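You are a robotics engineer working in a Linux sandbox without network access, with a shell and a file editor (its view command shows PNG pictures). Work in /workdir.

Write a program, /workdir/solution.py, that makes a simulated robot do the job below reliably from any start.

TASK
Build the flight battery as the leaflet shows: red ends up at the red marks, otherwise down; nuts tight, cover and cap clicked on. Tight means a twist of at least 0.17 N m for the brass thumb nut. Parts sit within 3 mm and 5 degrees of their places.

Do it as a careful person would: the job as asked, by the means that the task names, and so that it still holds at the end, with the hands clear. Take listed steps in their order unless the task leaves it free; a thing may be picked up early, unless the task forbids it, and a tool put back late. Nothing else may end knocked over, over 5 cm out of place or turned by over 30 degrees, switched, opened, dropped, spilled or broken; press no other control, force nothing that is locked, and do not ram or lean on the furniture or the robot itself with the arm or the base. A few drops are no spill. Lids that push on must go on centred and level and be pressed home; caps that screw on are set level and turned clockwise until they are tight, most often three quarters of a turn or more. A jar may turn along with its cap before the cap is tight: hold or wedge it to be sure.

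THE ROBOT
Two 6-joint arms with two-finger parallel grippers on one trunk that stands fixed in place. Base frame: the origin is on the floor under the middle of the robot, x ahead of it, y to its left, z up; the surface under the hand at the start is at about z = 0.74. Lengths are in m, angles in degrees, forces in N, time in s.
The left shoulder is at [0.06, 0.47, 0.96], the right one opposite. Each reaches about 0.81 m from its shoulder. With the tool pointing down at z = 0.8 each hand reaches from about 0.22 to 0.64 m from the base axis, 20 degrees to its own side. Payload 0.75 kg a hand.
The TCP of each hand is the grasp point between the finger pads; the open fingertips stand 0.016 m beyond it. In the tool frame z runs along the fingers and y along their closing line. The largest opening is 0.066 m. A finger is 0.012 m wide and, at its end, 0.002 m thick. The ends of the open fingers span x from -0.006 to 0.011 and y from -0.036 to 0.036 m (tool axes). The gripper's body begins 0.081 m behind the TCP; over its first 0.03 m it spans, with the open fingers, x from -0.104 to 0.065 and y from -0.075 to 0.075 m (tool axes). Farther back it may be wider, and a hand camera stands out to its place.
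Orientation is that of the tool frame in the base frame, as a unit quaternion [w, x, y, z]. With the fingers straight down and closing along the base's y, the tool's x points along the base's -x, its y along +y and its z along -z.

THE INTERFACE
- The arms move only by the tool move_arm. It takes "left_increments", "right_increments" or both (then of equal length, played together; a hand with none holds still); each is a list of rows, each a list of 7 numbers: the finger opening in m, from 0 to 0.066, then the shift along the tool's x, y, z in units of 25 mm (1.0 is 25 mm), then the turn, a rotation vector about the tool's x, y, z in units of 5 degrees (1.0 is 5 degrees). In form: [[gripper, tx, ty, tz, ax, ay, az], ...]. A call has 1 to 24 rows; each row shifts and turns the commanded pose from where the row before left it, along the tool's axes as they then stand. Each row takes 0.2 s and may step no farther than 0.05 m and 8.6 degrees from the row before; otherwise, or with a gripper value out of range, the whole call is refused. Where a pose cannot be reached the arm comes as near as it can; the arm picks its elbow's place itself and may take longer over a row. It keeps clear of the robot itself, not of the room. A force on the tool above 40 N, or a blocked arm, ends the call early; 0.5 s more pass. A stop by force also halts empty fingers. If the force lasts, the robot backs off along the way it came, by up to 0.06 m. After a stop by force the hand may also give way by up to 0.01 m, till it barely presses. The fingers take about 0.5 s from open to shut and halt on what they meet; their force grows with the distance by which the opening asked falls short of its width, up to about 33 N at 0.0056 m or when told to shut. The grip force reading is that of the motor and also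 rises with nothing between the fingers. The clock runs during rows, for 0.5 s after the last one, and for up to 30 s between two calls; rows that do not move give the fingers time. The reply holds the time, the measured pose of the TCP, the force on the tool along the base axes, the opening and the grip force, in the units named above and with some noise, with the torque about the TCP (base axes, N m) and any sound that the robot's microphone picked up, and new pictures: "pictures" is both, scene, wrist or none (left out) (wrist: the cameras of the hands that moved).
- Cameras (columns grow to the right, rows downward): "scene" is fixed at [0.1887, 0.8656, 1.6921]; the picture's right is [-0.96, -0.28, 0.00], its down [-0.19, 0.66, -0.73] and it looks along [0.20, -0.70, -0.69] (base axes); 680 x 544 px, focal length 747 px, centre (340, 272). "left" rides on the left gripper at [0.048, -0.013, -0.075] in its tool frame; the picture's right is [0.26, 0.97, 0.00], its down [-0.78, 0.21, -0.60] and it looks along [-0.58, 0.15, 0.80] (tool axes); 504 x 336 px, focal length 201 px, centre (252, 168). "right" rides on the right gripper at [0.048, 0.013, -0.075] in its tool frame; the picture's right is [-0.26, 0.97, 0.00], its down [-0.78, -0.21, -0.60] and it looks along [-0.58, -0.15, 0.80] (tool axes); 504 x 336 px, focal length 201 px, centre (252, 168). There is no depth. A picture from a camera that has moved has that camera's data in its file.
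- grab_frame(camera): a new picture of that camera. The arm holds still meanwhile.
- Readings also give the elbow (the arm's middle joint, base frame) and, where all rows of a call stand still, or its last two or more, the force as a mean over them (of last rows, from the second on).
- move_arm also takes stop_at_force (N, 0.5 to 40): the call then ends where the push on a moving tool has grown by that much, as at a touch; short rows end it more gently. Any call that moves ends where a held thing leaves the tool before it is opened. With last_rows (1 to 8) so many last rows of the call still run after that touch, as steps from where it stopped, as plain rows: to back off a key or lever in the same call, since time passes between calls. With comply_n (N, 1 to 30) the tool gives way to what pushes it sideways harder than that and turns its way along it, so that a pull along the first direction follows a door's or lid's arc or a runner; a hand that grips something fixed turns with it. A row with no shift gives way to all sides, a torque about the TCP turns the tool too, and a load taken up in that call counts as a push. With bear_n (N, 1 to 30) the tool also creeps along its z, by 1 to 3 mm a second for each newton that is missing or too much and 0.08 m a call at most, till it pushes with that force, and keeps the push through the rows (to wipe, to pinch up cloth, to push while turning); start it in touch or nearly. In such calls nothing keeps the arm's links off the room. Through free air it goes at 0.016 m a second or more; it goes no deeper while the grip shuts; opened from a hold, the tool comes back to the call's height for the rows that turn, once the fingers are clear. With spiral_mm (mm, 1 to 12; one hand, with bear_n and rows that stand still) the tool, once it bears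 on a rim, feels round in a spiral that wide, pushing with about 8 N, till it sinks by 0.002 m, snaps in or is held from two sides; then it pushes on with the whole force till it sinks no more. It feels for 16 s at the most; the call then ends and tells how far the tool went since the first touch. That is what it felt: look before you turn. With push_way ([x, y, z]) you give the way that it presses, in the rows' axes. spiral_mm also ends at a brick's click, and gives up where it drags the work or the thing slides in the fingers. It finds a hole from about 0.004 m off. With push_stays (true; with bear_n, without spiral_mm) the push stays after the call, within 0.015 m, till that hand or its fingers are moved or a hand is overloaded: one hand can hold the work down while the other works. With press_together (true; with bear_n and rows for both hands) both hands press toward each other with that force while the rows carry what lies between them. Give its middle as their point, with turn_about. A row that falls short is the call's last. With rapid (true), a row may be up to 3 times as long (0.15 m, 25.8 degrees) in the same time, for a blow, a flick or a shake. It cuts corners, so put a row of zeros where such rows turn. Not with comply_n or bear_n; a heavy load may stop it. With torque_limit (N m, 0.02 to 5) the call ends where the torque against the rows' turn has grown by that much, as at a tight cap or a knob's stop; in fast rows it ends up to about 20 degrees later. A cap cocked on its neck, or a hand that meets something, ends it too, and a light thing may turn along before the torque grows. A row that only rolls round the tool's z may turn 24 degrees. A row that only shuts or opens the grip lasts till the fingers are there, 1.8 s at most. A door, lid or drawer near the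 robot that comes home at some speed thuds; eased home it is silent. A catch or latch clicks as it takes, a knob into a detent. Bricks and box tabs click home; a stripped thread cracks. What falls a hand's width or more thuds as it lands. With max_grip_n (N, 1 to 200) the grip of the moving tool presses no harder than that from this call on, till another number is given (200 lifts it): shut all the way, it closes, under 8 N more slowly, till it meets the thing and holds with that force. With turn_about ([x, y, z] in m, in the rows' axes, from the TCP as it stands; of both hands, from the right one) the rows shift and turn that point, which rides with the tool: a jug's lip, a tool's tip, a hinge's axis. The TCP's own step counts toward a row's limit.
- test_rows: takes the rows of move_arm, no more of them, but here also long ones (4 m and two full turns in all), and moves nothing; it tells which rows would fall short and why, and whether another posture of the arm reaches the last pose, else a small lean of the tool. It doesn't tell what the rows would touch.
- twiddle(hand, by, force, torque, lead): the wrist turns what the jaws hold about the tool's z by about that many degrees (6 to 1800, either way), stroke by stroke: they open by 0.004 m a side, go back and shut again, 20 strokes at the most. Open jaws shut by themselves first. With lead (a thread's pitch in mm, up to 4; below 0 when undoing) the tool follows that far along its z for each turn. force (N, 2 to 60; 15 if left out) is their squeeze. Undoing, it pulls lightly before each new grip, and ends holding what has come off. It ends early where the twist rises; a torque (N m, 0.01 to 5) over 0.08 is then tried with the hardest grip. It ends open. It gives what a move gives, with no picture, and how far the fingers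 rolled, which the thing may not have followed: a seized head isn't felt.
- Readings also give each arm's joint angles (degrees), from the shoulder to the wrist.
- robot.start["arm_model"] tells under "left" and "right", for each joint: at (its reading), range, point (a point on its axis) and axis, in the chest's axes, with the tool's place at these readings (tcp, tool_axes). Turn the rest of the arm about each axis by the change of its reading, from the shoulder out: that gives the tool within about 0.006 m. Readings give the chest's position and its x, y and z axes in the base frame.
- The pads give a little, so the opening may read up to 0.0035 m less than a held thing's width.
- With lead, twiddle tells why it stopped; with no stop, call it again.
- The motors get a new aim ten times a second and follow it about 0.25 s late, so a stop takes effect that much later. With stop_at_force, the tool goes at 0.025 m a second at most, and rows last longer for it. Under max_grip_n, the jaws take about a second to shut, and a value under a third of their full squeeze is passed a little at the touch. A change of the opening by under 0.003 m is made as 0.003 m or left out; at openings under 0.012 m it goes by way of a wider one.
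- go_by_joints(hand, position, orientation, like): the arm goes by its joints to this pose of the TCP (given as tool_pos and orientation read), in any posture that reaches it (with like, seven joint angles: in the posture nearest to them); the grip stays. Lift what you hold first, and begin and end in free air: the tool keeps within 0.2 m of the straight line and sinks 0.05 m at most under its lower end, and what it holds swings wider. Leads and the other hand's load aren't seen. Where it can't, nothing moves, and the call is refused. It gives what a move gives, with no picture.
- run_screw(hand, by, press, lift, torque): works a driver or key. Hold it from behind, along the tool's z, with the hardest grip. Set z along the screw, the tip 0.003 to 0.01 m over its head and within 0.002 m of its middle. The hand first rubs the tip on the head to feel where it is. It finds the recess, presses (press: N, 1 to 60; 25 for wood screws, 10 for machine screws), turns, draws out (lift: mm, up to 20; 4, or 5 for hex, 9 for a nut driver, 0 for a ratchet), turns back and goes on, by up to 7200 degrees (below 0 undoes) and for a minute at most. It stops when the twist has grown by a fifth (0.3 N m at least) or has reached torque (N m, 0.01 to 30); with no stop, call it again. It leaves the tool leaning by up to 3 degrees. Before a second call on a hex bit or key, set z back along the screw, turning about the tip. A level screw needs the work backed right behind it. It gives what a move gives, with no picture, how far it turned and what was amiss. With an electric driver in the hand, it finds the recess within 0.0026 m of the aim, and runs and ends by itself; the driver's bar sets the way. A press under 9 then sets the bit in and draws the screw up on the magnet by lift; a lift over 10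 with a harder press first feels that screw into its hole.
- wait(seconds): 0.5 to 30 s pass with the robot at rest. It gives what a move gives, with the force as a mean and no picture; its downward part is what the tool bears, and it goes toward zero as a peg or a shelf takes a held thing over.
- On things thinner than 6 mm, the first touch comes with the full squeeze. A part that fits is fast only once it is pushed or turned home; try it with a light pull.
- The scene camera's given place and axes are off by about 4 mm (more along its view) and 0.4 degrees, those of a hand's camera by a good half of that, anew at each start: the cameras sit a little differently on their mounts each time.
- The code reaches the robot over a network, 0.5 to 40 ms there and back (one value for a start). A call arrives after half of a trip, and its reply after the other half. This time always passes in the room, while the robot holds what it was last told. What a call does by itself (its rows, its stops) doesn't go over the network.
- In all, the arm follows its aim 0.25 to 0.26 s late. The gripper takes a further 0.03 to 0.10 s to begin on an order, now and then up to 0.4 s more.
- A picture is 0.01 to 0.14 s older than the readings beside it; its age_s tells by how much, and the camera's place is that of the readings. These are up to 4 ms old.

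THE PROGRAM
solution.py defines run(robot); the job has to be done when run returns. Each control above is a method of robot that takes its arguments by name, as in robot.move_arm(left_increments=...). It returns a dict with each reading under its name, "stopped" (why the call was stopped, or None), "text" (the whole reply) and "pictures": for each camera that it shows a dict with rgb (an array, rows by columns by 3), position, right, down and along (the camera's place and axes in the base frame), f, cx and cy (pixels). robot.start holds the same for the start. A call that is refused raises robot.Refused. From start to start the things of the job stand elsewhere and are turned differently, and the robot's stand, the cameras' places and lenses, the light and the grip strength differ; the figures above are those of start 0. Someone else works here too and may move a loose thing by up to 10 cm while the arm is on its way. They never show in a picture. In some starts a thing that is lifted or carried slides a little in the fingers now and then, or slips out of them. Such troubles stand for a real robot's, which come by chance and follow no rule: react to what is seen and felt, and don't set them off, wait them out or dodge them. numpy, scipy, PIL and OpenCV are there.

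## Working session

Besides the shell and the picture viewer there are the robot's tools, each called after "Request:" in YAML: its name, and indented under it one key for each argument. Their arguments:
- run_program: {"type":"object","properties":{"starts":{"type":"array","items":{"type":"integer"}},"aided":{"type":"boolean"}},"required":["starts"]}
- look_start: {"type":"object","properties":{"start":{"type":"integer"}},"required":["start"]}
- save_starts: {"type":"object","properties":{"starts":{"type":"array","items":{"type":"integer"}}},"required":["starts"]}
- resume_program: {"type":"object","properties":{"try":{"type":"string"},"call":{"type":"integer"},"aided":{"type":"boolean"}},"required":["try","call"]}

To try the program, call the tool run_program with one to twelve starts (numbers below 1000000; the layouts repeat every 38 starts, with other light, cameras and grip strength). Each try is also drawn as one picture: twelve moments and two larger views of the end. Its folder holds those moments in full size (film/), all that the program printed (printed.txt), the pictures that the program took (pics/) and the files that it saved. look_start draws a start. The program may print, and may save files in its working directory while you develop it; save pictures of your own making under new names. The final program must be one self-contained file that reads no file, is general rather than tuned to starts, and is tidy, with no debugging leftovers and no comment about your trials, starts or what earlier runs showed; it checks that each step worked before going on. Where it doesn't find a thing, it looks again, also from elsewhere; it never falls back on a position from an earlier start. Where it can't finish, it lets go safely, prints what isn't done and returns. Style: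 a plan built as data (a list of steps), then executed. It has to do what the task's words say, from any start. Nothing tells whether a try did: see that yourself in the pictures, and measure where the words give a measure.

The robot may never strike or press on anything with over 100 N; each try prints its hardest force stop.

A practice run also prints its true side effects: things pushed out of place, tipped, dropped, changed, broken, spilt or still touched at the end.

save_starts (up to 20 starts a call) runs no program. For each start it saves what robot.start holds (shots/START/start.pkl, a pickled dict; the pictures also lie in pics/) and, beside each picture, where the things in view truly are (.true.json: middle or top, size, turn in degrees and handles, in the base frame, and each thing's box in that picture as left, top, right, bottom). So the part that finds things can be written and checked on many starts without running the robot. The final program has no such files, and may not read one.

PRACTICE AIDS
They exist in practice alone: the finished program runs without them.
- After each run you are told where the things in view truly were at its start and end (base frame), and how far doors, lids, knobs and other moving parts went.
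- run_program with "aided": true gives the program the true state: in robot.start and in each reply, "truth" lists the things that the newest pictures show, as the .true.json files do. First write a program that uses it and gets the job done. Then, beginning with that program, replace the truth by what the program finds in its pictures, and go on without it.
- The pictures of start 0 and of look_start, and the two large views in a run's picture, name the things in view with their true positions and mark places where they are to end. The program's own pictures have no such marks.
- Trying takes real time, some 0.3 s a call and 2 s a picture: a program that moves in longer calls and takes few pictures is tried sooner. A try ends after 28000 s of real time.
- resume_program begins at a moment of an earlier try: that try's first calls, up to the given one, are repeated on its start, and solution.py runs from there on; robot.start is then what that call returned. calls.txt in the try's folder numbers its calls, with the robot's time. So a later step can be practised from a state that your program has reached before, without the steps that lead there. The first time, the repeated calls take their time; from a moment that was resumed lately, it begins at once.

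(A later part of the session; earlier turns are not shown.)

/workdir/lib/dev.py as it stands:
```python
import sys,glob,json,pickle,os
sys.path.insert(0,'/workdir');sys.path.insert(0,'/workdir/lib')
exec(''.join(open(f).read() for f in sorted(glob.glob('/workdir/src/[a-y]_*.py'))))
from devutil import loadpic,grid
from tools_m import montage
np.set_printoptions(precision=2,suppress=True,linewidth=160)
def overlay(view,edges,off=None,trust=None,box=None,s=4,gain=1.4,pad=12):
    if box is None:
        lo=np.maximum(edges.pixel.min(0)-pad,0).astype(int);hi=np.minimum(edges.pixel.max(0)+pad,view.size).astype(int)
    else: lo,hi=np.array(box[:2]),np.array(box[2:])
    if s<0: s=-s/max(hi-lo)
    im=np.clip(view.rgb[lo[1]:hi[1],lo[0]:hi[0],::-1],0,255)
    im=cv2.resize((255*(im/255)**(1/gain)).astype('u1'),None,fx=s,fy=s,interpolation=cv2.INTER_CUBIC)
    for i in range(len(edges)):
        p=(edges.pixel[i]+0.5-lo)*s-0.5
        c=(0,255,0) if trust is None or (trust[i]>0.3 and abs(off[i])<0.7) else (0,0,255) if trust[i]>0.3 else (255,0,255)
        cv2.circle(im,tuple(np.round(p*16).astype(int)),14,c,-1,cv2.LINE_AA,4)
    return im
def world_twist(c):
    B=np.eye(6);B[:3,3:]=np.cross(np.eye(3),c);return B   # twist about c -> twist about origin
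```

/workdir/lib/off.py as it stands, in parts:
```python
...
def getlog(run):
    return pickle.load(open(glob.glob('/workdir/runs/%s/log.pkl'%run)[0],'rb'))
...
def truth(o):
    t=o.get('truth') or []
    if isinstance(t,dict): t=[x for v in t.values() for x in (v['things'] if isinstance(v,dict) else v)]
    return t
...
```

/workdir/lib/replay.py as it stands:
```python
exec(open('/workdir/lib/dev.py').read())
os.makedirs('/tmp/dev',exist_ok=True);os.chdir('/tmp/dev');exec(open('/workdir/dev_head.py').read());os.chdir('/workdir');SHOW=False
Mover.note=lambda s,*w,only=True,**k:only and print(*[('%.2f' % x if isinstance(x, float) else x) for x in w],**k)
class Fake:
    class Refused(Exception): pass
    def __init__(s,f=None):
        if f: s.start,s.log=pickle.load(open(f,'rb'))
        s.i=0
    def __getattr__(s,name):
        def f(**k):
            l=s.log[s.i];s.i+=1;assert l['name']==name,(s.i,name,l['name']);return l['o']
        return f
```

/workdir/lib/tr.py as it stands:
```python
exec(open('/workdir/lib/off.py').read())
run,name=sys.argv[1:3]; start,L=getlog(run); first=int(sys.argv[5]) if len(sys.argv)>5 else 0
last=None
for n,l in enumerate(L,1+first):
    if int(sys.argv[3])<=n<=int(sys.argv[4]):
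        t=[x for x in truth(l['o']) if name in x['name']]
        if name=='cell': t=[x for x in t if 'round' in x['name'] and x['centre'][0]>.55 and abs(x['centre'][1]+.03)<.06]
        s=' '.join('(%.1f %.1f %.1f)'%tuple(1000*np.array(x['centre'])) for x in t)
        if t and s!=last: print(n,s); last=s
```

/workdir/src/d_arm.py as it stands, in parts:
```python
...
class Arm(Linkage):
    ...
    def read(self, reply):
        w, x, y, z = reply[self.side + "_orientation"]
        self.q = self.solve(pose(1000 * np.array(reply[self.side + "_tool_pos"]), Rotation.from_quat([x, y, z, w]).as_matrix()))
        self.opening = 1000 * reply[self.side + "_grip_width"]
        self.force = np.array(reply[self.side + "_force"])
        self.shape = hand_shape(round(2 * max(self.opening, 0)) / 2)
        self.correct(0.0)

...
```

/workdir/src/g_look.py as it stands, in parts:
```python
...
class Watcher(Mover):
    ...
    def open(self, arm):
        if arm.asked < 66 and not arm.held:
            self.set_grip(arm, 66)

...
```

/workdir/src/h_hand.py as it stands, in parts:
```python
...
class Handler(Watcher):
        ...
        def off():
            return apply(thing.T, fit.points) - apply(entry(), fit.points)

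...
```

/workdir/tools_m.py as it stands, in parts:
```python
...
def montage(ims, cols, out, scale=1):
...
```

```bash
cd /workdir && cat src/g_look.py; cat dev_head.py jobs.py full.py build.sh; cat lib/off.py; cat t.py
```

```text
# ------------------------------------------------------------------- looking

NEEDED = {"base": 1, "rack": 1, "cell": 8, "cover": 1, "board": 1, "frame": 1, "link": 4, "nut": 2, "cap": 1}
LOOSE = ("cover", "board", "frame", "link", "nut", "cap")
TALL = ("base", "rack", "cell", "cover", "leaflet")


def bearing(arm, point):
    return deg(np.arctan2(point[1] - arm.shoulder[1], point[0] - arm.shoulder[0]))


def aimed(arm, point, distance, axes, ahead=20.0):
    """Tool pose with these axes whose camera has the point at this distance, clear of the fingers."""
    eye = arm.lens[:3, 3]
    return pose(point - axes @ (eye + unit(np.array([ahead, 0, 30]) - eye) * distance), axes)


class Watcher(Mover):
    """Takes pictures and finds the parts."""

    def picture(self, arm):
        shot = self.robot.grab_frame(camera=arm.side)["pictures"][arm.side]
        arm.view = self.world.view(arm, shot)
        return arm.view

    def behold(self, arm, point, distance, roll=0.0, floor=0.0):
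        """Brings a hand's camera to where it looks down on a point, and takes a picture."""
        self.open(arm)
        options = []
        for lean, swing, more in itertools.product((0, 10, 20, 30, 40), (0, -20, 20), (0, 40, 80)):
            T = aimed(arm, point, distance + more, leaning(bearing(arm, point) + swing, lean, roll))
            if ease(arm, T) > 0.2 and T[2, 3] > floor:
                options.append((lean / 10 + abs(swing) / 15 + more / 25 - 2 * ease(arm, T), T))
        for _, T in sorted(options, key=lambda option: option[0]):
            if self.room(arm, T, without=[self.other(arm)], enough=25) >= 25:
                self.travel(arm, T)
                return self.picture(arm)
        raise Trouble("no place to look from")

    def scan(self, view):
        """Learns from the known things in a picture and adds the missing ones that it shows."""
        world = self.world
        for thing in list(world.things):
            others = world.bodies(thing)
            bare = view.bare(thing, others) if norm(thing.T[:3, 3] - view.eye) < 430 else 0
            if bare > 0.5 and world.sight(view, thing, 0.7) is False:
                if bare > 0.85 and thing.kind in LOOSE and not thing.placed and view.likeness(thing, others) < 0.4:
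                    self.note("forget", thing.kind, thing.T[:3, 3])
                    world.forget(thing)
        for kind in self.missing():
            if kind == "base" or world.of("cell" if kind == "cell" else "base"):
                y = world.base.T[1, 3] if world.things else 0.0
                shape = rack_shape(SLOTS) if kind == "rack" else SHAPES[kind]
                for probe, stance in world.spot(view, kind, ((270, 800), (y - 410, y + 410)), shape):
                    if kind in self.missing() and norm(probe.T[:3, 3] - view.eye) < 430:
                        world.adopt(view, probe, stance)
        self.name_cells(view)
        if world.things:
            world.find_leaflet(view)

    def missing(self):
        return [kind for kind, count in NEEDED.items() if len(self.world.of(kind)) < count]

    def begin(self):
        """Finds the fingers in each hand's picture, and the base with each hand."""
        for arm in self.arms:
            arm.view = self.world.view(arm, self.robot.start["pictures"][arm.side])
            self.world.sight(arm.view, arm)
            arm.blind = cv2.dilate(arm.view.silhouette([arm]), np.ones((31, 31), np.uint8))
        for arm in self.arms[::-1]:
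            self.park(self.other(arm))
            for x, y in ((570, -20), (520, 50), (600, -90)):
                self.scan(self.behold(arm, np.array([x, y, TABLE]), 250, 0, 895))
                if self.world.things:
                    break
        if not self.world.things:
            raise Trouble("the base is not found")

    def read_marks(self):
        """Finds the holes of the base that have a red mark."""
        world, base, red = self.world, self.world.base, {}
        for distance, roll in ((190, 0), (210, 30), (210, -30), (240, 60), (240, -60)):
            view = self.behold(self.right, apply(base.T, BLOCK_TOP * Z), distance, roll, 870)
            for x, y in HOLES if world.sight(view, base, 0.5) else ():
                points = apply(base.T, [(np.sign(x) * 26.5, y + along, BLOCK_TOP + 0.3) for along in range(-5, 6)])
                way, pixels = points - view.eye, view.project(points)
                shown = view.inside(pixels) & (cast(world.bodies(), view.eye, unit(way))[0] > norm(way, axis=1) - 2)
                shown[shown] = self.right.blind[tuple(pixels[shown].astype(int).T[::-1])] == 0
                if shown.sum() > 4:
                    colour = np.median(view.sample(pixels[shown]), axis=0)
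                    red[x, y] = colour[0] > 1.4 * colour[1]
                    self.note("mark", x, y, colour)
            if len(red) == len(HOLES) and sum(red.values()) == len(HOLES) / 2:
                self.marked = [hole for hole in HOLES if red[hole]]
                base.shape = base_shape(self.marked)
                return
        raise Trouble("the red marks cannot be made out")

    def stands(self, arm):
        """Poses from which a hand can look the table over."""
        places = itertools.product(range(300, 760, 45), range(-480, 481, 60), (860, 900))
        poses = [pose(p, leaning(bearing(arm, p), lean, roll)) for p in places
                 for lean, roll in itertools.product((0, 18, 36), (-60, -30, 0, 30, 60)) if arm.sign * p[1] > -70]
        return [T for T in poses if ease(arm, T) > 0.3]

    def shown(self, arm, T, points, screens=()):
        """Which points a hand at T has in its picture, near enough to make a small part out."""
        view = copy.copy(arm.view)
        view.T = T @ arm.lens
        way, pixels = points - view.eye, view.project(points)
        shown = view.inside(pixels, 25) & (-way[:, 2] > 0.0026 * (way ** 2).sum(1))
        shown[shown] = arm.blind[tuple(pixels[shown].astype(int).T[::-1])] == 0
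        shown[shown] = cast(screens, view.eye, unit(way[shown]))[0] > norm(way[shown], axis=1)
        return shown

    def search(self, kinds, near=None):
        """Looks, the most promising view first, till these kinds of parts are found. Tells whether they are."""
        middle = self.world.base.T[1, 3]
        points = np.array([(x, middle + y, TABLE + 6) for x in range(320, 770, 18) for y in range(-400, 401, 18)])
        chance = np.ones(len(points)) if near is None else 0.02 + np.exp(-0.5 * (norm(points - near, axis=1) / 70) ** 2)
        stands = [(arm, T, self.shown(arm, T, points)) for arm in self.arms for T in self.stands(arm)]
        for _ in range(26):
            if not set(kinds) & set(self.missing()):
                return True
            screens = [b for b in self.world.bodies() if b.kind.startswith(TALL)]
            for body in screens:
                chance[np.min([s.distance(apply(inverse(body.T), points)) for s in body.shape.solids], axis=0) < 15] = 0
            stands.sort(key=lambda stand: -chance @ stand[2])
            stands[:150] = [(arm, T, self.shown(arm, T, points, screens)) for arm, T, _ in stands[:150]]
            for arm, T, shown in sorted(stands[:150], key=lambda stand: -chance @ stand[2]):
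                floor = 850 if {"rack", "cover"}.isdisjoint(self.missing()) else 890
                if T[2, 3] > floor and self.room(arm, T, without=[self.other(arm)], enough=25) >= 25:
                    break
            chance[shown] *= 0.2
            with contextlib.suppress(Trouble):
                self.open(arm)
                self.make_way(arm)
                self.travel(arm, T)
                self.scan(self.picture(arm))
                self.note("look", arm.side, T[:3, 3], shown.sum(), self.missing())
        return not set(kinds) & set(self.missing())

    def open(self, arm):
        if arm.asked < 66 and not arm.held:
            self.set_grip(arm, 66)

    def make_way(self, arm):
        if self.other(arm).sign * self.other(arm).T[1, 3] < 150:
            self.park(self.other(arm))

    def end_up(self, view, cell):
        """The kind of a standing cell by the colour of its upper end, or None if the picture leaves that open."""
        seen, _, points = view.surface(cell, self.world.bodies(cell))
        band = seen[(points[:, 2] > 60) & (norm(points[:, :2], axis=1) > 6)]
        red, teal = np.sum(band[:, 0] > 1.5 * band[:, 1]), np.sum(band[:, 1] > 1.2 * band[:, 0])
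        self.note("ends", len(band), red, teal)
        if len(band) > 15 and red > 0.45 * len(band):
            return "cell, red up"
        return "cell, red down" if len(band) > 15 and red < 0.12 * len(band) and teal > 0.25 * len(band) else None

    def name_cells(self, view):
        """Tells new cells apart by their upper ends. One that lies flat counts as of the kind that is short."""
        world = self.world
        for cell in [t for t in world.things if t.kind == "cell"]:
            kind = self.end_up(view, cell)
            if kind and tilt_of(cell.T) > 45 and len(world.of(kind)) >= len(HOLES) / 2:
                kind = "cell, red down" if kind == "cell, red up" else "cell, red up"
                world.put(cell, cell.T @ pose(70 * Z, about(0, np.pi)), spread((2, 2, 0.2), (0.1, 0.1, 3)))
            cell.become(kind or "cell")
            if not (kind and world.sight(view, cell, 0.5)):
                world.things.remove(cell)
            self.note(cell.kind, view.share)

    def find_cells(self):
        """Looks for the missing cells in the slots of the rack, and then on the table."""
        world, rack = self.world, self.world.of("rack")[0]
        for attempt, roll in enumerate((0, 30, -30, 60, -60)):
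            view = self.behold(self.left, rack.T[:3, 3] + 40 * Z, 190 + 10 * attempt, roll, 860)
            if world.sight(view, rack):
                rack.shape = SHAPES["rack"]
                for T in (rack.T @ flat(x, y, 6) for x, y in SLOTS):
                    if all(norm((cell.T - T)[:2, 3]) > 15 for cell in world.of("cell")):
                        world.add("cell", T, spread((1.5, 1.5, 0.5), (0.5, 0.5, 1)))
                self.name_cells(view)
            if "cell" not in self.missing():
                return
        self.search(["cell"], world.last_seen.get("cell"))

    def post(self, observer, body, support, hands):
        """Puts the idle hand's camera where it sees a body over its support, out of the working hand's way.

        The first of the hands is the working one as it holds that body; the others are further poses of it.
        """
        self.open(observer)
        worker = self.other(observer)
        point = apply(body.T, body.shape.middle * (1, 1, 0))
        others = self.world.bodies(*self.arms, worker.held)
        across = unit(point - apply(hands[0].T, worker.lens[:3, 3]))
        stands = [(-ahead / 100, aimed(observer, point, distance, leaning(bearing(observer, point) + swing, lean), ahead))
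                  for swing, lean, ahead, distance in itertools.product(
                      range(-60, 61, 20), range(15, 66, 10), (27, -15, -45), (160, 190, 220, 260, 310))]
        options = []
        for cost, T in stands + [(-1.5, observer.T)]:
            ray = point - apply(T, observer.lens[:3, 3])
            if ease(observer, T) > 0.25 and -0.78 < unit(ray)[2] < -0.2:
                options.append((cost + norm(ray) / 60 + 3 * (unit(ray) @ across) ** 2 - ease(observer, T), T))
        view = copy.copy(observer.view)
        for least, (_, T) in itertools.product((0.6, 0.3), sorted(options, key=lambda option: option[0])):
            hand = Body("hand", observer.shape, T)
            view.T = T @ observer.lens
            if (lowest(hand) > TABLE + 35 and clearance(hand, hands + others, 22) >= 22
                    and view.bare(body, others + [hand, hands[0]]) > least and view.bare(support, [hand, hands[0], body]) > least - 0.15):
                self.note("post", T[:3, 3], view.eye, view.bare(body, others + [hand, hands[0]]), view.bare(support, [hand, hands[0], body]))
                with contextlib.suppress(Trouble):
                    return None if T is observer.T else self.travel(observer, T, aside=False)
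        self.park(observer)


import pickle, time
LOG = []
MARKED = [(-12.5, 37.5), (-12.5, -12.5), (12.5, 12.5), (12.5, -37.5)]
class Spy:
    """Logs calls for offline study."""
    def __init__(s, robot): s.r, s.start, s.Refused = robot, robot.start, robot.Refused
    def __getattr__(s, name):
        def f(**k):
            o = getattr(s.r, name)(**k)
            LOG.append(dict(name=name, args=k, o=o, aims=[a.aim.copy() for a in BENCH.arms]))
            return o
        return f

np.set_printoptions(precision=2, suppress=True, linewidth=200)
NOTES = open('notes.txt', 'w')
def note(self, *words, only=True, **k):
    if only: print(len(LOG) + FIRST, *[('%.2f' % w if isinstance(w, float) else w) for w in words], file=NOTES, flush=True, **k)
Mover.note = note
View.surprise = View.share = 0.0
_sight = World.sight
def sight(self, view, body, *a, **k):
    view.fitted = None
    r = _sight(self, view, body, *a, **k)
    if view.fitted is not None and SHOW:
        edges, off, trust = view.fitted
        lo = np.maximum(edges.pixel.min(0) - 14, 0).astype(int); hi = np.minimum(edges.pixel.max(0) + 14, view.size).astype(int)
        s = 400 / max(hi - lo)
        im = cv2.resize((255 * (np.clip(view.rgb[lo[1]:hi[1], lo[0]:hi[0], ::-1], 0, 255) / 255) ** .7).astype('u1'), None, fx=s, fy=s, interpolation=cv2.INTER_CUBIC)
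        for p, o, t in zip(edges.pixel, off, trust):
            cv2.circle(im, tuple(np.round(((p + .5 - lo) * s - .5) * 16).astype(int)), 14, (0, 255, 0) if t > .3 and abs(o) < .8 else (0, 0, 255) if t > .3 else (255, 0, 255), -1, cv2.LINE_AA, 4)
        cv2.imwrite('fit_%04d_%s_%s.jpg' % (len(LOG) + FIRST, view.arm.side[0], body.kind.replace(', red ', '_')), im[::-1, ::-1])
    return r
World.sight = sight
SHOW = False
FIRST = 0
def save_state(B, tag=''):
    W = B.world
    arms = [{k: v for k, v in a.__dict__.items() if k not in ('shape', 'held', 'view')} for a in B.arms]
    things = [dict({k: v for k, v in t.__dict__.items() if k not in ('shape', 'hand')}, hand=t.hand and t.hand.side) for t in W.things]
    extra = {k: v for k, v in B.__dict__.items() if k not in ('robot', 'left', 'right', 'arms', 'world')}
    pickle.dump(dict(P=W.P, arms=arms, things=things, extra=extra, last_seen=W.last_seen, leaflet=[(b.T, b.shape.points[:, 1].max() - 210) for b in W.leaflet], calls=len(LOG) + FIRST), open('state_%d.pkl' % (len(LOG) + FIRST), 'wb'))
    B.note('STATE', tag)
def load_state(cls, robot, run, call):
    global FIRST
    import glob, re
    f = glob.glob('/workdir/runs/%s*/state_%d.pkl' % (run if '_' in run else run + '_start', call))[0]
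    d = pickle.load(open(f, 'rb')); FIRST = d['calls']; st = int(f.split('_start')[1].split('/')[0])
    now, robot.start = getattr(robot, 'start', None), pickle.load(open('/workdir/shots/0/start.pkl', 'rb'))
    B = cls(robot); W = B.world; W.last_seen = d.get('last_seen', {}); W.P = d['P']; B.__dict__.update(d['extra'])
    for a, s in zip(B.arms, d['arms']):
        a.__dict__.update(s); a.stale = s.get('stale', np.inf); a.shape = hand_shape(round(2 * a.opening) / 2); a.view = View(robot.start['pictures'][a.side]); a.view.arm = a
    for s in d['things']:
        t = Thing(s['kind'], s['rest']); t.__dict__.update(s); t.hand = s['hand'] and getattr(B, s['hand'])
        if t.hand: t.hand.held = t
        W.things.append(t); W.members.append(t)
        if t.kind == 'base': t.shape = base_shape(getattr(B, 'marked', MARKED))
    W.leaflet = [Body('leaflet', leaflet_shape(m, 12), T) for T, m in d.get('leaflet', [(flat(815, -30, TABLE), 8)])]
    if now and 'left_tool_pos' in now:
        for a in B.arms: a.read(now)
    return B

Builder.mark = save_state
def do(B, steps):
    left = execute(B, steps)
    if left: print('NOT DONE from', left[0].name)

def main(robot, resume, work):
    global BENCH
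    robot = Spy(robot); start = robot.start
    BENCH = B = load_state(Builder, robot, *resume) if resume else Builder(robot)
    t = time.process_time()
    try: work(B)
    except Trouble as e: print('TROUBLE', e)
    finally: pickle.dump((start, LOG), open('log.pkl', 'wb')); save_state(B, 'end')
    print(len(LOG), round(time.process_time() - t))
def run(robot): main(robot, None, lambda B: do(B, PLAN))
#!/bin/sh
cd /workdir; cat src/[a-y]_*.py dev_head.py jobs.py $1 > solution.py; python3 -m py_compile solution.py
exec(open('/workdir/lib/replay.py').read())
class R:
    start=None
    class Refused(Exception): pass
def state(run,call): return load_state(Builder,R(),run,call)
def getlog(run):
    return pickle.load(open(glob.glob('/workdir/runs/%s/log.pkl'%run)[0],'rb'))
class Feed:
    """Replays a log's readings, whatever is asked."""
    class Refused(Exception): pass
    def __init__(s,start): s.start=start
def fresh(run):
    start,L=getlog(run); B=Builder(Feed(start))
    for arm in B.arms:
        arm.view=B.world.view(arm,start['pictures'][arm.side]); B.world.sight(arm.view,arm)
    return B,L
def feed(B,l):
    if l['name']=='grab_frame':
        arm=getattr(B,l['args']['camera']); arm.view=B.world.view(arm,l['o']['pictures'][arm.side]); return arm.view
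    for arm in B.arms:
        before=arm.T; arm.read(l['o']); tw=twist_between(before,arm.T); B.world.drift(arm,0.5+norm(tw[:3])+150*norm(tw[3:]))
def truth(o):
    t=o.get('truth') or []
    if isinstance(t,dict): t=[x for v in t.values() for x in (v['things'] if isinstance(v,dict) else v)]
    return t
class End(BaseException): pass
class Tape:
    """Replays a log call by call; ends at a given call or where the program asks for something else."""
    class Refused(Exception): pass
    def __init__(s,run,upto=None): s.start,s.L=getlog(run); s.k=0; s.upto=upto or len(s.L)
    def __getattr__(s,name):
        def f(**k):
            if s.k>=s.upto: raise End('end at %d'%s.k)
            l=s.L[s.k]
            if l['name']!=name or (name=='grab_frame' and l['args']!=k): raise End('diverged at %d: %s for %s'%(s.k,name,l['name']))
            s.k+=1; LOG.append(None); return l['o']
        return f
def tape(run,upto=None,resume=None,plan=None):
    global FIRST
    LOG.clear(); FIRST=0
    r=Tape(run,upto)
    if resume:
        B=load_state(Builder,R(),run,resume); B.robot=r; r.k=resume
        for a in B.arms: a.read([l for l in r.L[:resume] if l['name']!='grab_frame'][-1]['o'])
    else: B=Builder(r)
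    Builder.mark=lambda *a:None
    try: execute(B,plan or PLAN)
    except End as e: print(e)
    return B
exec(open('/workdir/lib/off.py').read())
import re
for run in ('044_start55','044_start24','044_start22'):
    n=int(re.search(r'(\d+) STATE link frame',open('runs/%s/notes.txt'%run).read())[1])
    B=state(run,n); W=B.world; fr=W.of('frame')[0]; links=W.of('link')
    print(run,deg(B.right.error[:6]),W.base.T[:3,3])
    for k,y in enumerate(COLUMNS[::-1]):
        t=links[k]; target=fr.T@flat(0,y,4.5)
        for arm,az,w in ((B.right,0,11.8),(B.right,90,21.8)):
            row=[]
            for lean in (35,40,45,50,55,59,63,67):
                T=target@holding(0,6,az,lean)
                row.append('%d: e%.2f r%.1f el%d'%(lean,min(ease(arm,T),ease(arm,shifted(T,14*Z))),B.room(arm,T,w+7,(t,B.left),6.),deg(arm.joints_for(T)[2])))
            print(' ',y,arm.side,az,' | '.join(row))
        t.rest=fr.T@flat(0,y,2.9)
```

```bash
cd /workdir && ls runs | tail -14; awk '$1>=470 && $1<=600' runs/044_start27/notes.txt | cut -c1-220 | head -80
```

```text
043_start6
043_start9
044_start20
044_start21
044_start22
044_start23
044_start24
044_start25
044_start26
044_start27
044_start38
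044_start39
044_start53
044_start55
473 seated board [True, True] 0.72 0.77 [0.34 0.72 0.94 0.4  0.72 0.88] [ 0.03 -0.5   0.03]
473 STATE balance board
473 choose nut 0.97
473 hold 0.97 [ 0.    0.   12.17] 50.00
478 seen 0.77 [ 552.62 -408.59  740.06]
480 settle 0 -10.15 480 [ 3.92 -1.4   0.   -0.06 -1.02 -0.32]
481 settle 1 -8.12 481 [-0.72  0.05  0.    0.6   0.01  0.38]
482 dipped [ 2.33  0.6  -2.07]
484 settle 0 -10.44 484 [ 2.95  0.1   0.   -0.05 -1.12  0.02]
485 settle 1 -10.88 485 [ 1.9  -0.16  0.   -0.1  -0.41 -0.25]
486 settle 2 -11.85 486 [-0.31  0.25  0.   -0.18  0.1   0.14]
487 dipped [ 1.41 -0.46 -1.73]
489 settle 0 -8.70 489 [ 4.82 -1.64  0.   -0.26 -1.54 -0.27]
490 settle 1 -8.90 490 [ 1.99 -0.94  0.    0.25 -0.33 -0.09]
491 settle 2 -9.01 491 [ 1.63 -0.85  0.    0.25 -0.35 -0.09]
492 settle 3 -8.81 492 [-0.97  0.29  0.    0.68  0.45  0.13]
493 dipped [ 2.55  0.02 -2.61]
494 TROUBLE left thumb nut the fingers do not get round the nut
494 choose nut 0.96
494 hold 0.96 [ 0.    0.   12.17] 50.00
497 seen 0.75 [ 552.32 -408.96  740.12]
499 settle 0 -9.32 499 [ 3.52 -0.27  0.   -0.12 -1.   -0.18]
500 settle 1 -8.55 500 [ 0.62 -0.16  0.    0.    0.1  -0.04]
501 dipped [ 1.65  0.48 -1.92]
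503 settle 0 -9.56 503 [ 3.82 -1.17  0.   -0.15 -1.28 -0.16]
504 settle 1 -9.06 504 [ 0.89  0.02  0.    0.35 -0.34  0.02]
505 dipped [-0.99  1.02 -3.83]
507 settle 0 -10.02 507 [ 4.92 -0.39  0.   -0.23 -1.5  -0.14]
508 settle 1 -11.33 508 [ 0.55 -0.03  0.   -0.3  -0.02  0.2 ]
509 dipped [ 0.61 -0.51 -2.34]
510 TROUBLE left thumb nut the fingers do not get round the nut
510 choose nut 0.96
510 hold 0.96 [ 0.    0.   12.17] 50.00
514 seen 0.75 [ 552.24 -409.12  740.16]
516 settle 0 -10.50 516 [ 3.75 -0.4   0.    0.01 -1.21 -0.04]
517 settle 1 -10.27 517 [ 1.14 -0.48  0.   -0.09 -0.09 -0.05]
518 dipped [ 1.29  0.22 -2.43]
520 settle 0 -10.86 520 [ 3.7  -1.18  0.   -0.31 -1.37 -0.34]
521 settle 1 -11.15 521 [ 1.15  0.26  0.    0.22 -0.28 -0.31]
522 dipped [-1.02  0.03 -3.5 ]
524 settle 0 -11.15 524 [ 3.69 -0.79  0.   -0.28 -1.56  0.09]
525 settle 1 -11.39 525 [ 0.54 -0.03  0.    0.08 -0.09 -0.07]
526 dipped [-0.49  0.17 -3.46]
527 TROUBLE left thumb nut the fingers do not get round the nut
527 choose nut 0.96
527 hold 0.96 [ 0.    0.   12.17] 50.00
530 seen 0.75 [ 552.14 -409.3   740.23]
532 settle 0 -10.49 532 [ 4.3  -0.66  0.   -0.06 -1.2  -0.1 ]
533 settle 1 -10.58 533 [ 0.71 -0.37  0.   -0.14 -0.15 -0.05]
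534 dipped [ 2.69 -1.17 -2.23]
536 settle 0 -11.80 536 [ 4.37 -1.82  0.   -0.32 -1.53 -0.05]
537 settle 1 -10.67 537 [ 0.26  0.24  0.    0.52 -0.11  0.16]
538 dipped [ 0.05  0.71 -3.72]
540 settle 0 -10.77 540 [ 3.39 -1.03  0.   -0.29 -1.14  0.21]
541 settle 1 -9.94 541 [ 2.09  0.37  0.    0.18 -0.2  -0.08]
542 settle 2 -10.37 542 [ 0.48  0.34  0.    0.18 -0.03  0.21]
543 dipped [ 1.76 -0.13 -2.62]
544 TROUBLE left thumb nut the fingers do not get round the nut
544 choose nut 0.96
544 hold 0.96 [ 0.    0.   12.17] 50.00
548 seen 0.74 [ 552.28 -409.51  740.27]
550 settle 0 -10.24 550 [ 4.37 -1.04  0.   -0.07 -1.03  0.03]
551 settle 1 -8.98 551 [-1.57  0.26  0.    0.44  0.54  0.39]
552 settle 2 -9.08 552 [-0.26 -0.03  0.    0.32  0.03  0.5 ]
553 dipped [ 1.77  0.05 -2.46]
555 settle 0 -10.07 555 [ 3.23 -0.69  0.   -0.32 -1.21 -0.07]
556 settle 1 -11.92 556 [ 1.03 -0.23  0.   -0.05 -0.21 -0.2 ]
557 dipped [-3.8  -0.17 -9.34]
558 settle 0 -0.01 558 [-0.3  -0.65 -0.01 -0.19 -0.23 -0.31]
559 at grip 0.85 [0.14 0.72 0.16 0.   0.   0.01]
560 shut 23.00 [ 1.91  0.43  0.38  0.   -0.01  0.  ]
561 STATE lifted
564 post [554.57 118.92 938.92] [528.06 201.14 942.84] 0.74 0.51
567 watch right base None; 567 watch left base 0.84; 567 nut 1.00 [True, True] 0.93 0.89 [-1.23  0.04  2.01] [-0.1  -0.03 -0.03]
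570 watch right base None; 570 watch left base 0.81; 570 nut 0.00 [True, True] 0.98 0.83 [-0.11 -0.05  0.2 ] [-0.08 -0.11  0.09]
570 settle 0 -10.21 570 [-1.1   0.29  0.   -0.46 -0.2   0.11]
571 settle 1 -8.20 571 [-0.78  1.5   0.    0.36  0.16 -0.35]
572 settle 2 -7.03 572 [ 0.65 -0.26  0.    0.12 -0.25 -0.77]
573 feel [-0.52 -1.51 -6.72] [-0.4   0.49  1.13]
573 depths 1 [-1.49 -0.61 -6.72]
```

```bash
cd /workdir && cat lib/calls.py lib/pics.py tr.py; python3 lib/calls.py 044_start27 0 right 478 496
```

```text
import sys
exec(open('lib/dev.py').read())
run, first = sys.argv[1], int(sys.argv[2])
start, L = pickle.load(open(glob.glob('runs/%s*/log.pkl' % (run if '_' in run else run + '_start'))[0], 'rb'))
side = sys.argv[3]
for n in range(int(sys.argv[4]), int(sys.argv[5]) + 1):
    l = L[n - first - 1]; o = l['o']
    if l['name'] == 'grab_frame': continue
    K = Linkage((60, 470 if side == 'left' else -470, 960))
    w, x, y, z = o[side + '_orientation']
    q = K.solve(pose(1000 * np.array(o[side + '_tool_pos']), Rotation.from_quat([x, y, z, w]).as_matrix()))
    aim = l['aims'][side == 'right']
    print(n, l['name'], len(l['args'].get(side + '_increments', [])), 't', o['time_s'], 'pos', 1000 * np.array(o[side + '_tool_pos']), 'lag', deg(q - aim), 'F', o[side + '_force'], 'M', o[side+'_wrist_torque'], 'w', o[side + '_grip_width'], o['stopped'], o.get('sound', ''))
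    if len(sys.argv) > 6: print('   ', [x for x in o['text'].split('\n') if not x.startswith(('left_', 'right_', 'chest', 'time'))])
import sys
exec(open('/workdir/lib/dev.py').read())
run, first, cols, scale = sys.argv[1], int(sys.argv[2]), int(sys.argv[3]), float(sys.argv[4])
start, L = pickle.load(open(glob.glob('/workdir/runs/%s*/log.pkl' % (run if '_' in run else run + '_start'))[0], 'rb'))
ims = []
for n in sys.argv[5:]:
    n, *box = n.split(':')
    o = L[int(n) - first - 1]['o']
    for k, p in o['pictures'].items():
        im = np.array(p['rgb'])[..., ::-1]
        im = (255 * (im / 255) ** .75).astype('u1')
        if k != 'scene': im = im[::-1, ::-1]
        if box: x0, y0, x1, y1 = map(int, box[0].split(',')); im = im[y0:y1, x0:x1]
        im = cv2.resize(im, None, fx=scale, fy=scale, interpolation=cv2.INTER_CUBIC)
        cv2.putText(im, n + k, (4, 14), 0, .5, (0, 255, 255)); ims.append(im)
montage(ims, cols, '/workdir/v/m.png')
"""tr.py RUN name side from to: the true pose of the part nearest to a hand, call by call."""
exec(open('/workdir/lib/off.py').read())
run,name,side,a,b=sys.argv[1:6]
start,L=getlog(run)
for n in range(int(a),int(b)+1):
    o=L[n-1]['o']
    if L[n-1]['name']=='grab_frame': continue
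    p=1000*np.array(o[side+'_tool_pos'])
    ts=sorted([t for t in truth(o) if name in t['name']],key=lambda t:norm(1000*np.array(t['centre'])-p))[:1]
    print(n,[k[0] for k in L[n-1]['args'] if 'incr' in k],p,'w',o[side+'_grip_width'],o[side+'_finger_force'],'F',o[side+'_force'],[(np.round(1000*np.array(t['centre'])),t.get('tilt'),t.get('yaw')) for t in ts], o.get('heard') or '',(o['stopped'] or '')[:60])
479 move_arm 3 t 727.7 pos [ 541.5 -408.9  776.1] lag [-0.18  0.46  0.77 -0.53 -0.01  0.29] F [-9.4, 1.0, 4.7] M [0.0, 0.16, 0.05] w 0.04 None 
481 move_arm 3 t 728.9 pos [ 545.2 -409.8  774.1] lag [-0.12  0.54  0.78 -0.48 -0.42  0.46] F [-5.4, 0.1, 2.9] M [0.02, 0.12, 0.09] w 0.04 None 
482 move_arm 6 t 730.6 pos [ 543.7 -408.6  767.9] lag [-0.15 -0.05  0.55 -0.01 -0.21 -0.15] F [-8.7, 1.2, 9.1] M [-0.4, -0.14, -0.06] w 0.0396 None 
483 move_arm 3 t 731.8 pos [ 542.3 -410.5  776.3] lag [ 0.24  2.03  0.08 -0.26 -0.36 -0.28] F [11.5, -1.6, -7.4] M [-0.1, -0.07, 0.05] w 0.04 None 
485 move_arm 3 t 732.9 pos [ 543.4 -410.2  776.7] lag [ 0.25  2.03  0.05 -0.57  0.19  0.48] F [6.8, -0.5, -4.8] M [-0.02, 0.14, 0.07] w 0.04 None 
486 move_arm 3 t 734.0 pos [ 545.8 -410.5  777.6] lag [ 0.19  1.97  0.05 -0.35  0.14  0.34] F [8.7, -0.5, -5.7] M [-0.05, 0.09, 0.01] w 0.04 None 
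487 move_arm 7 t 736.0 pos [ 542.5 -409.7  768.2] lag [ 0.17 -0.45  0.34  0.04 -0.21 -0.23] F [-2.3, 0.3, 9.3] M [-0.44, -0.21, -0.01] w 0.0396 None 
488 move_arm 2 t 736.9 pos [ 540.1 -408.8  774.7] lag [-0.17  2.26  0.16 -0.32 -0.04  0.01] F [2.6, -0.5, -6.6] M [-0.01, -0.14, -0.1] w 0.04 None 
490 move_arm 3 t 738.0 pos [ 542.8 -409.2  774.9] lag [-0.12  2.01  0.42 -0.34 -0.01  0.25] F [4.4, -1.2, -5.2] M [-0.01, 0.15, 0.03] w 0.04 None 
491 move_arm 3 t 739.2 pos [ 543.2 -409.3  775. ] lag [-0.12  2.06  0.29 -0.47  0.49  0.51] F [-1.2, -0.4, -4.3] M [-0.05, 0.02, -0.05] w 0.04 None 
492 move_arm 3 t 740.3 pos [ 545.6 -410.2  774.8] lag [-0.12  1.98  0.3  -0.35  0.18  0.13] F [1.3, -0.4, -3.7] M [0.04, 0.17, 0.09] w 0.04 None 
493 move_arm 6 t 742.0 pos [ 543.9 -409.3  767.4] lag [-0.12 -0.08  0.12 -0.02  0.18 -0.31] F [-10.8, 2.1, 11.4] M [-0.51, -0.42, -0.18] w 0.0396 None 
494 move_arm 4 t 743.3 pos [ 543.8 -410.8  790.7] lag [ 0.33  1.95 -0.06 -0.35 -0.62  0.01] F [11.0, -2.0, -6.0] M [-0.05, -0.15, -0.05] w 0.04 None 
495 move_arm 2 t 744.7 pos [ 543.6 -410.9  790.9] lag [ 0.31  1.9   0.   -0.35 -0.62 -0.  ] F [10.9, -1.7, -6.7] M [-0.04, -0.11, -0.1] w 0.04 None 
496 move_arm 5 t 746.2 pos [ 543.8 -410.8  791. ] lag [ 0.23  0.5   0.49 -0.31 -0.08  0.25] F [-4.4, 1.6, 4.5] M [0.02, 0.12, 0.04] w 0.04 None 
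```

```bash
cd /workdir && python3 lib/pics.py 044_start27 0 2 1.5 478 480 && ls runs/044_start27 runs/044_start27/film | head -50; python3 - <<'E'
exec(open('/workdir/lib/off.py').read())
start,L=getlog('044_start27')
for t in truth(start): print(t['name'],t['centre'],t.get('size'),t.get('yaw'))
E
```

```text
runs/044_start27:
calls.txt
film
film.png
log.pkl
notes.txt
pics
printed.txt
solution.py
state_100.pkl
state_1001.pkl
state_104.pkl
state_117.pkl
state_131.pkl
state_135.pkl
state_147.pkl
state_160.pkl
state_164.pkl
state_176.pkl
state_190.pkl
state_194.pkl
state_206.pkl
state_216.pkl
state_220.pkl
state_231.pkl
state_243.pkl
state_247.pkl
state_261.pkl
state_27.pkl
state_284.pkl
state_288.pkl
state_301.pkl
state_316.pkl
state_320.pkl
state_331.pkl
state_345.pkl
state_349.pkl
state_361.pkl
state_370.pkl
state_374.pkl
state_386.pkl
state_394.pkl
state_398.pkl
state_431.pkl
state_44.pkl
state_441.pkl
state_445.pkl
state_456.pkl
state_469.pkl
state_473.pkl
round cell [0.339, 0.189, 0.781] [0.021, 0.021, 0.07] 116.0
round cell [0.384, 0.212, 0.781] [0.021, 0.021, 0.07] 116.0
round cell [0.361, 0.145, 0.781] [0.021, 0.021, 0.07] 116.0
round cell [0.406, 0.167, 0.781] [0.021, 0.021, 0.07] 116.0
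round cell [0.384, 0.1, 0.781] [0.021, 0.021, 0.07] 116.0
round cell [0.428, 0.122, 0.781] [0.021, 0.021, 0.07] 116.0
round cell [0.406, 0.055, 0.781] [0.021, 0.021, 0.07] 116.0
round cell [0.45, 0.077, 0.781] [0.021, 0.021, 0.07] 116.0
link frame [0.611, 0.221, 0.748] [0.148, 0.049, 0.017] -79.0
copper link [0.423, -0.177, 0.746] [0.016, 0.041, 0.013] -97.0
copper link [0.393, -0.235, 0.746] [0.016, 0.041, 0.013] -59.0
copper link [0.471, -0.287, 0.746] [0.016, 0.041, 0.013] -114.0
copper link [0.372, -0.326, 0.746] [0.016, 0.041, 0.013] -116.0
balance board [0.552, -0.242, 0.756] [0.148, 0.044, 0.033] -94.0
brass thumb nut [0.55, -0.41, 0.747] [0.025, 0.025, 0.014] -110.0
brass thumb nut [0.605, -0.409, 0.747] [0.025, 0.025, 0.014] -67.0
```

View /workdir/v/m.png

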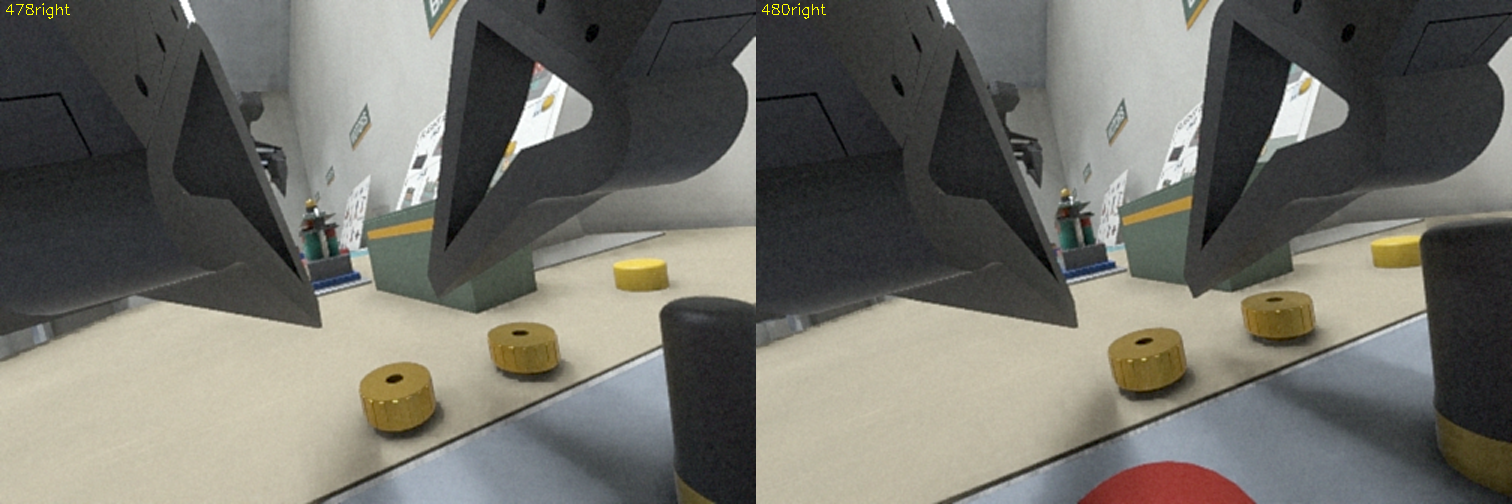

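```bash
cd /workdir && ls runs/044_start27/film runs/044_start27/pics | head -30; cat runs/044_start27/printed.txt | tail -20; ls shots | tr '\n' ' '; python3 - <<'E'
exec(open('/workdir/lib/off.py').read())
start,L=getlog('044_start27')
cv2.imwrite('v/m.png',cv2.resize(np.array(start['pictures']['scene']['rgb'])[...,::-1],None,fx=2,fy=2,interpolation=cv2.INTER_CUBIC))
seen={}
for l in L:
    for t in truth(l['o']): seen.setdefault(t['name'],t)
for k,t in seen.items(): print(k,t['centre'],t.get('size'))
E
```

```text
runs/044_start27/film:
00_0s.png
01_65s.png
02_106s.png
03_172s.png
04_267s.png
05_418s.png
06_581s.png
07_797s.png
08_987s.png
09_1220s.png
10_1427s.png
11_1670s.png

runs/044_start27/pics:
000_left.json
000_left.png
000_right.json
000_right.png
000_scene.json
000_scene.png
006_right.json
006_right.png
012_left.json
012_left.png
018_right.json
018_right.png
021_right.json
021_right.png
024_left.json
left thumb nut: the fingers do not get round the nut
left thumb nut: the fingers do not get round the nut
left thumb nut: the fingers do not get round the nut
left thumb nut: the fingers do not get round the nut
cap: the cap is not where it was
1001 79
0 1 10 11 12 13 14 15 16 17 18 19 2 3 38 39 4 40 41 42 43 44 45 46 47 48 49 5 50 51 52 53 54 55 56 57 6 7 8 9 round cell [0.339, 0.189, 0.781] [0.021, 0.021, 0.07]
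link frame [0.611, 0.221, 0.748] [0.148, 0.049, 0.017]
copper link [0.423, -0.177, 0.746] [0.016, 0.041, 0.013]
balance board [0.552, -0.242, 0.756] [0.148, 0.044, 0.033]
brass thumb nut [0.55, -0.41, 0.747] [0.025, 0.025, 0.014]
```

View /workdir/v/m.png

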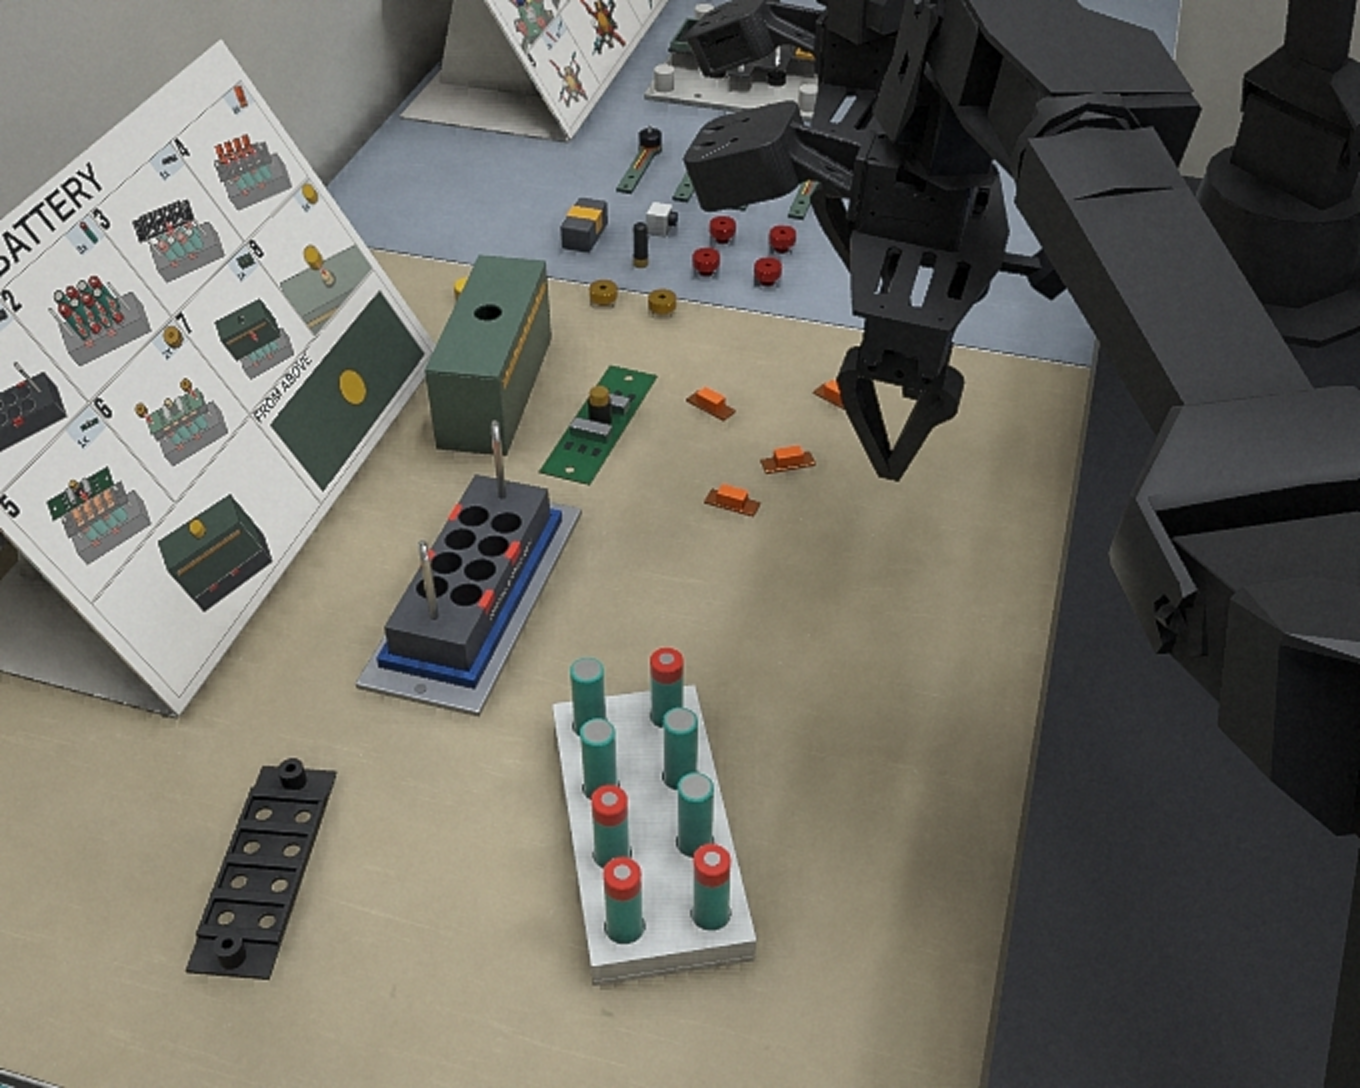

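```bash
cd /workdir && python3 - <<'E'
exec(open('/workdir/lib/off.py').read())
ims=[]
for r in ['044_start20','044_start21','044_start22','044_start23','044_start24','044_start25','044_start26','044_start38','044_start39']:
    im=cv2.imread('runs/%s/pics/000_scene.png'%r)[0:200,150:600]
    ims.append(im)
for s in (2,3,4,5,6,7):
    im=cv2.imread('shots/%d/pics/000_scene.png'%s)[0:200,150:600]; ims.append(im)
montage(ims,3,'v/m.png')
E
```

```text
(no output)
```

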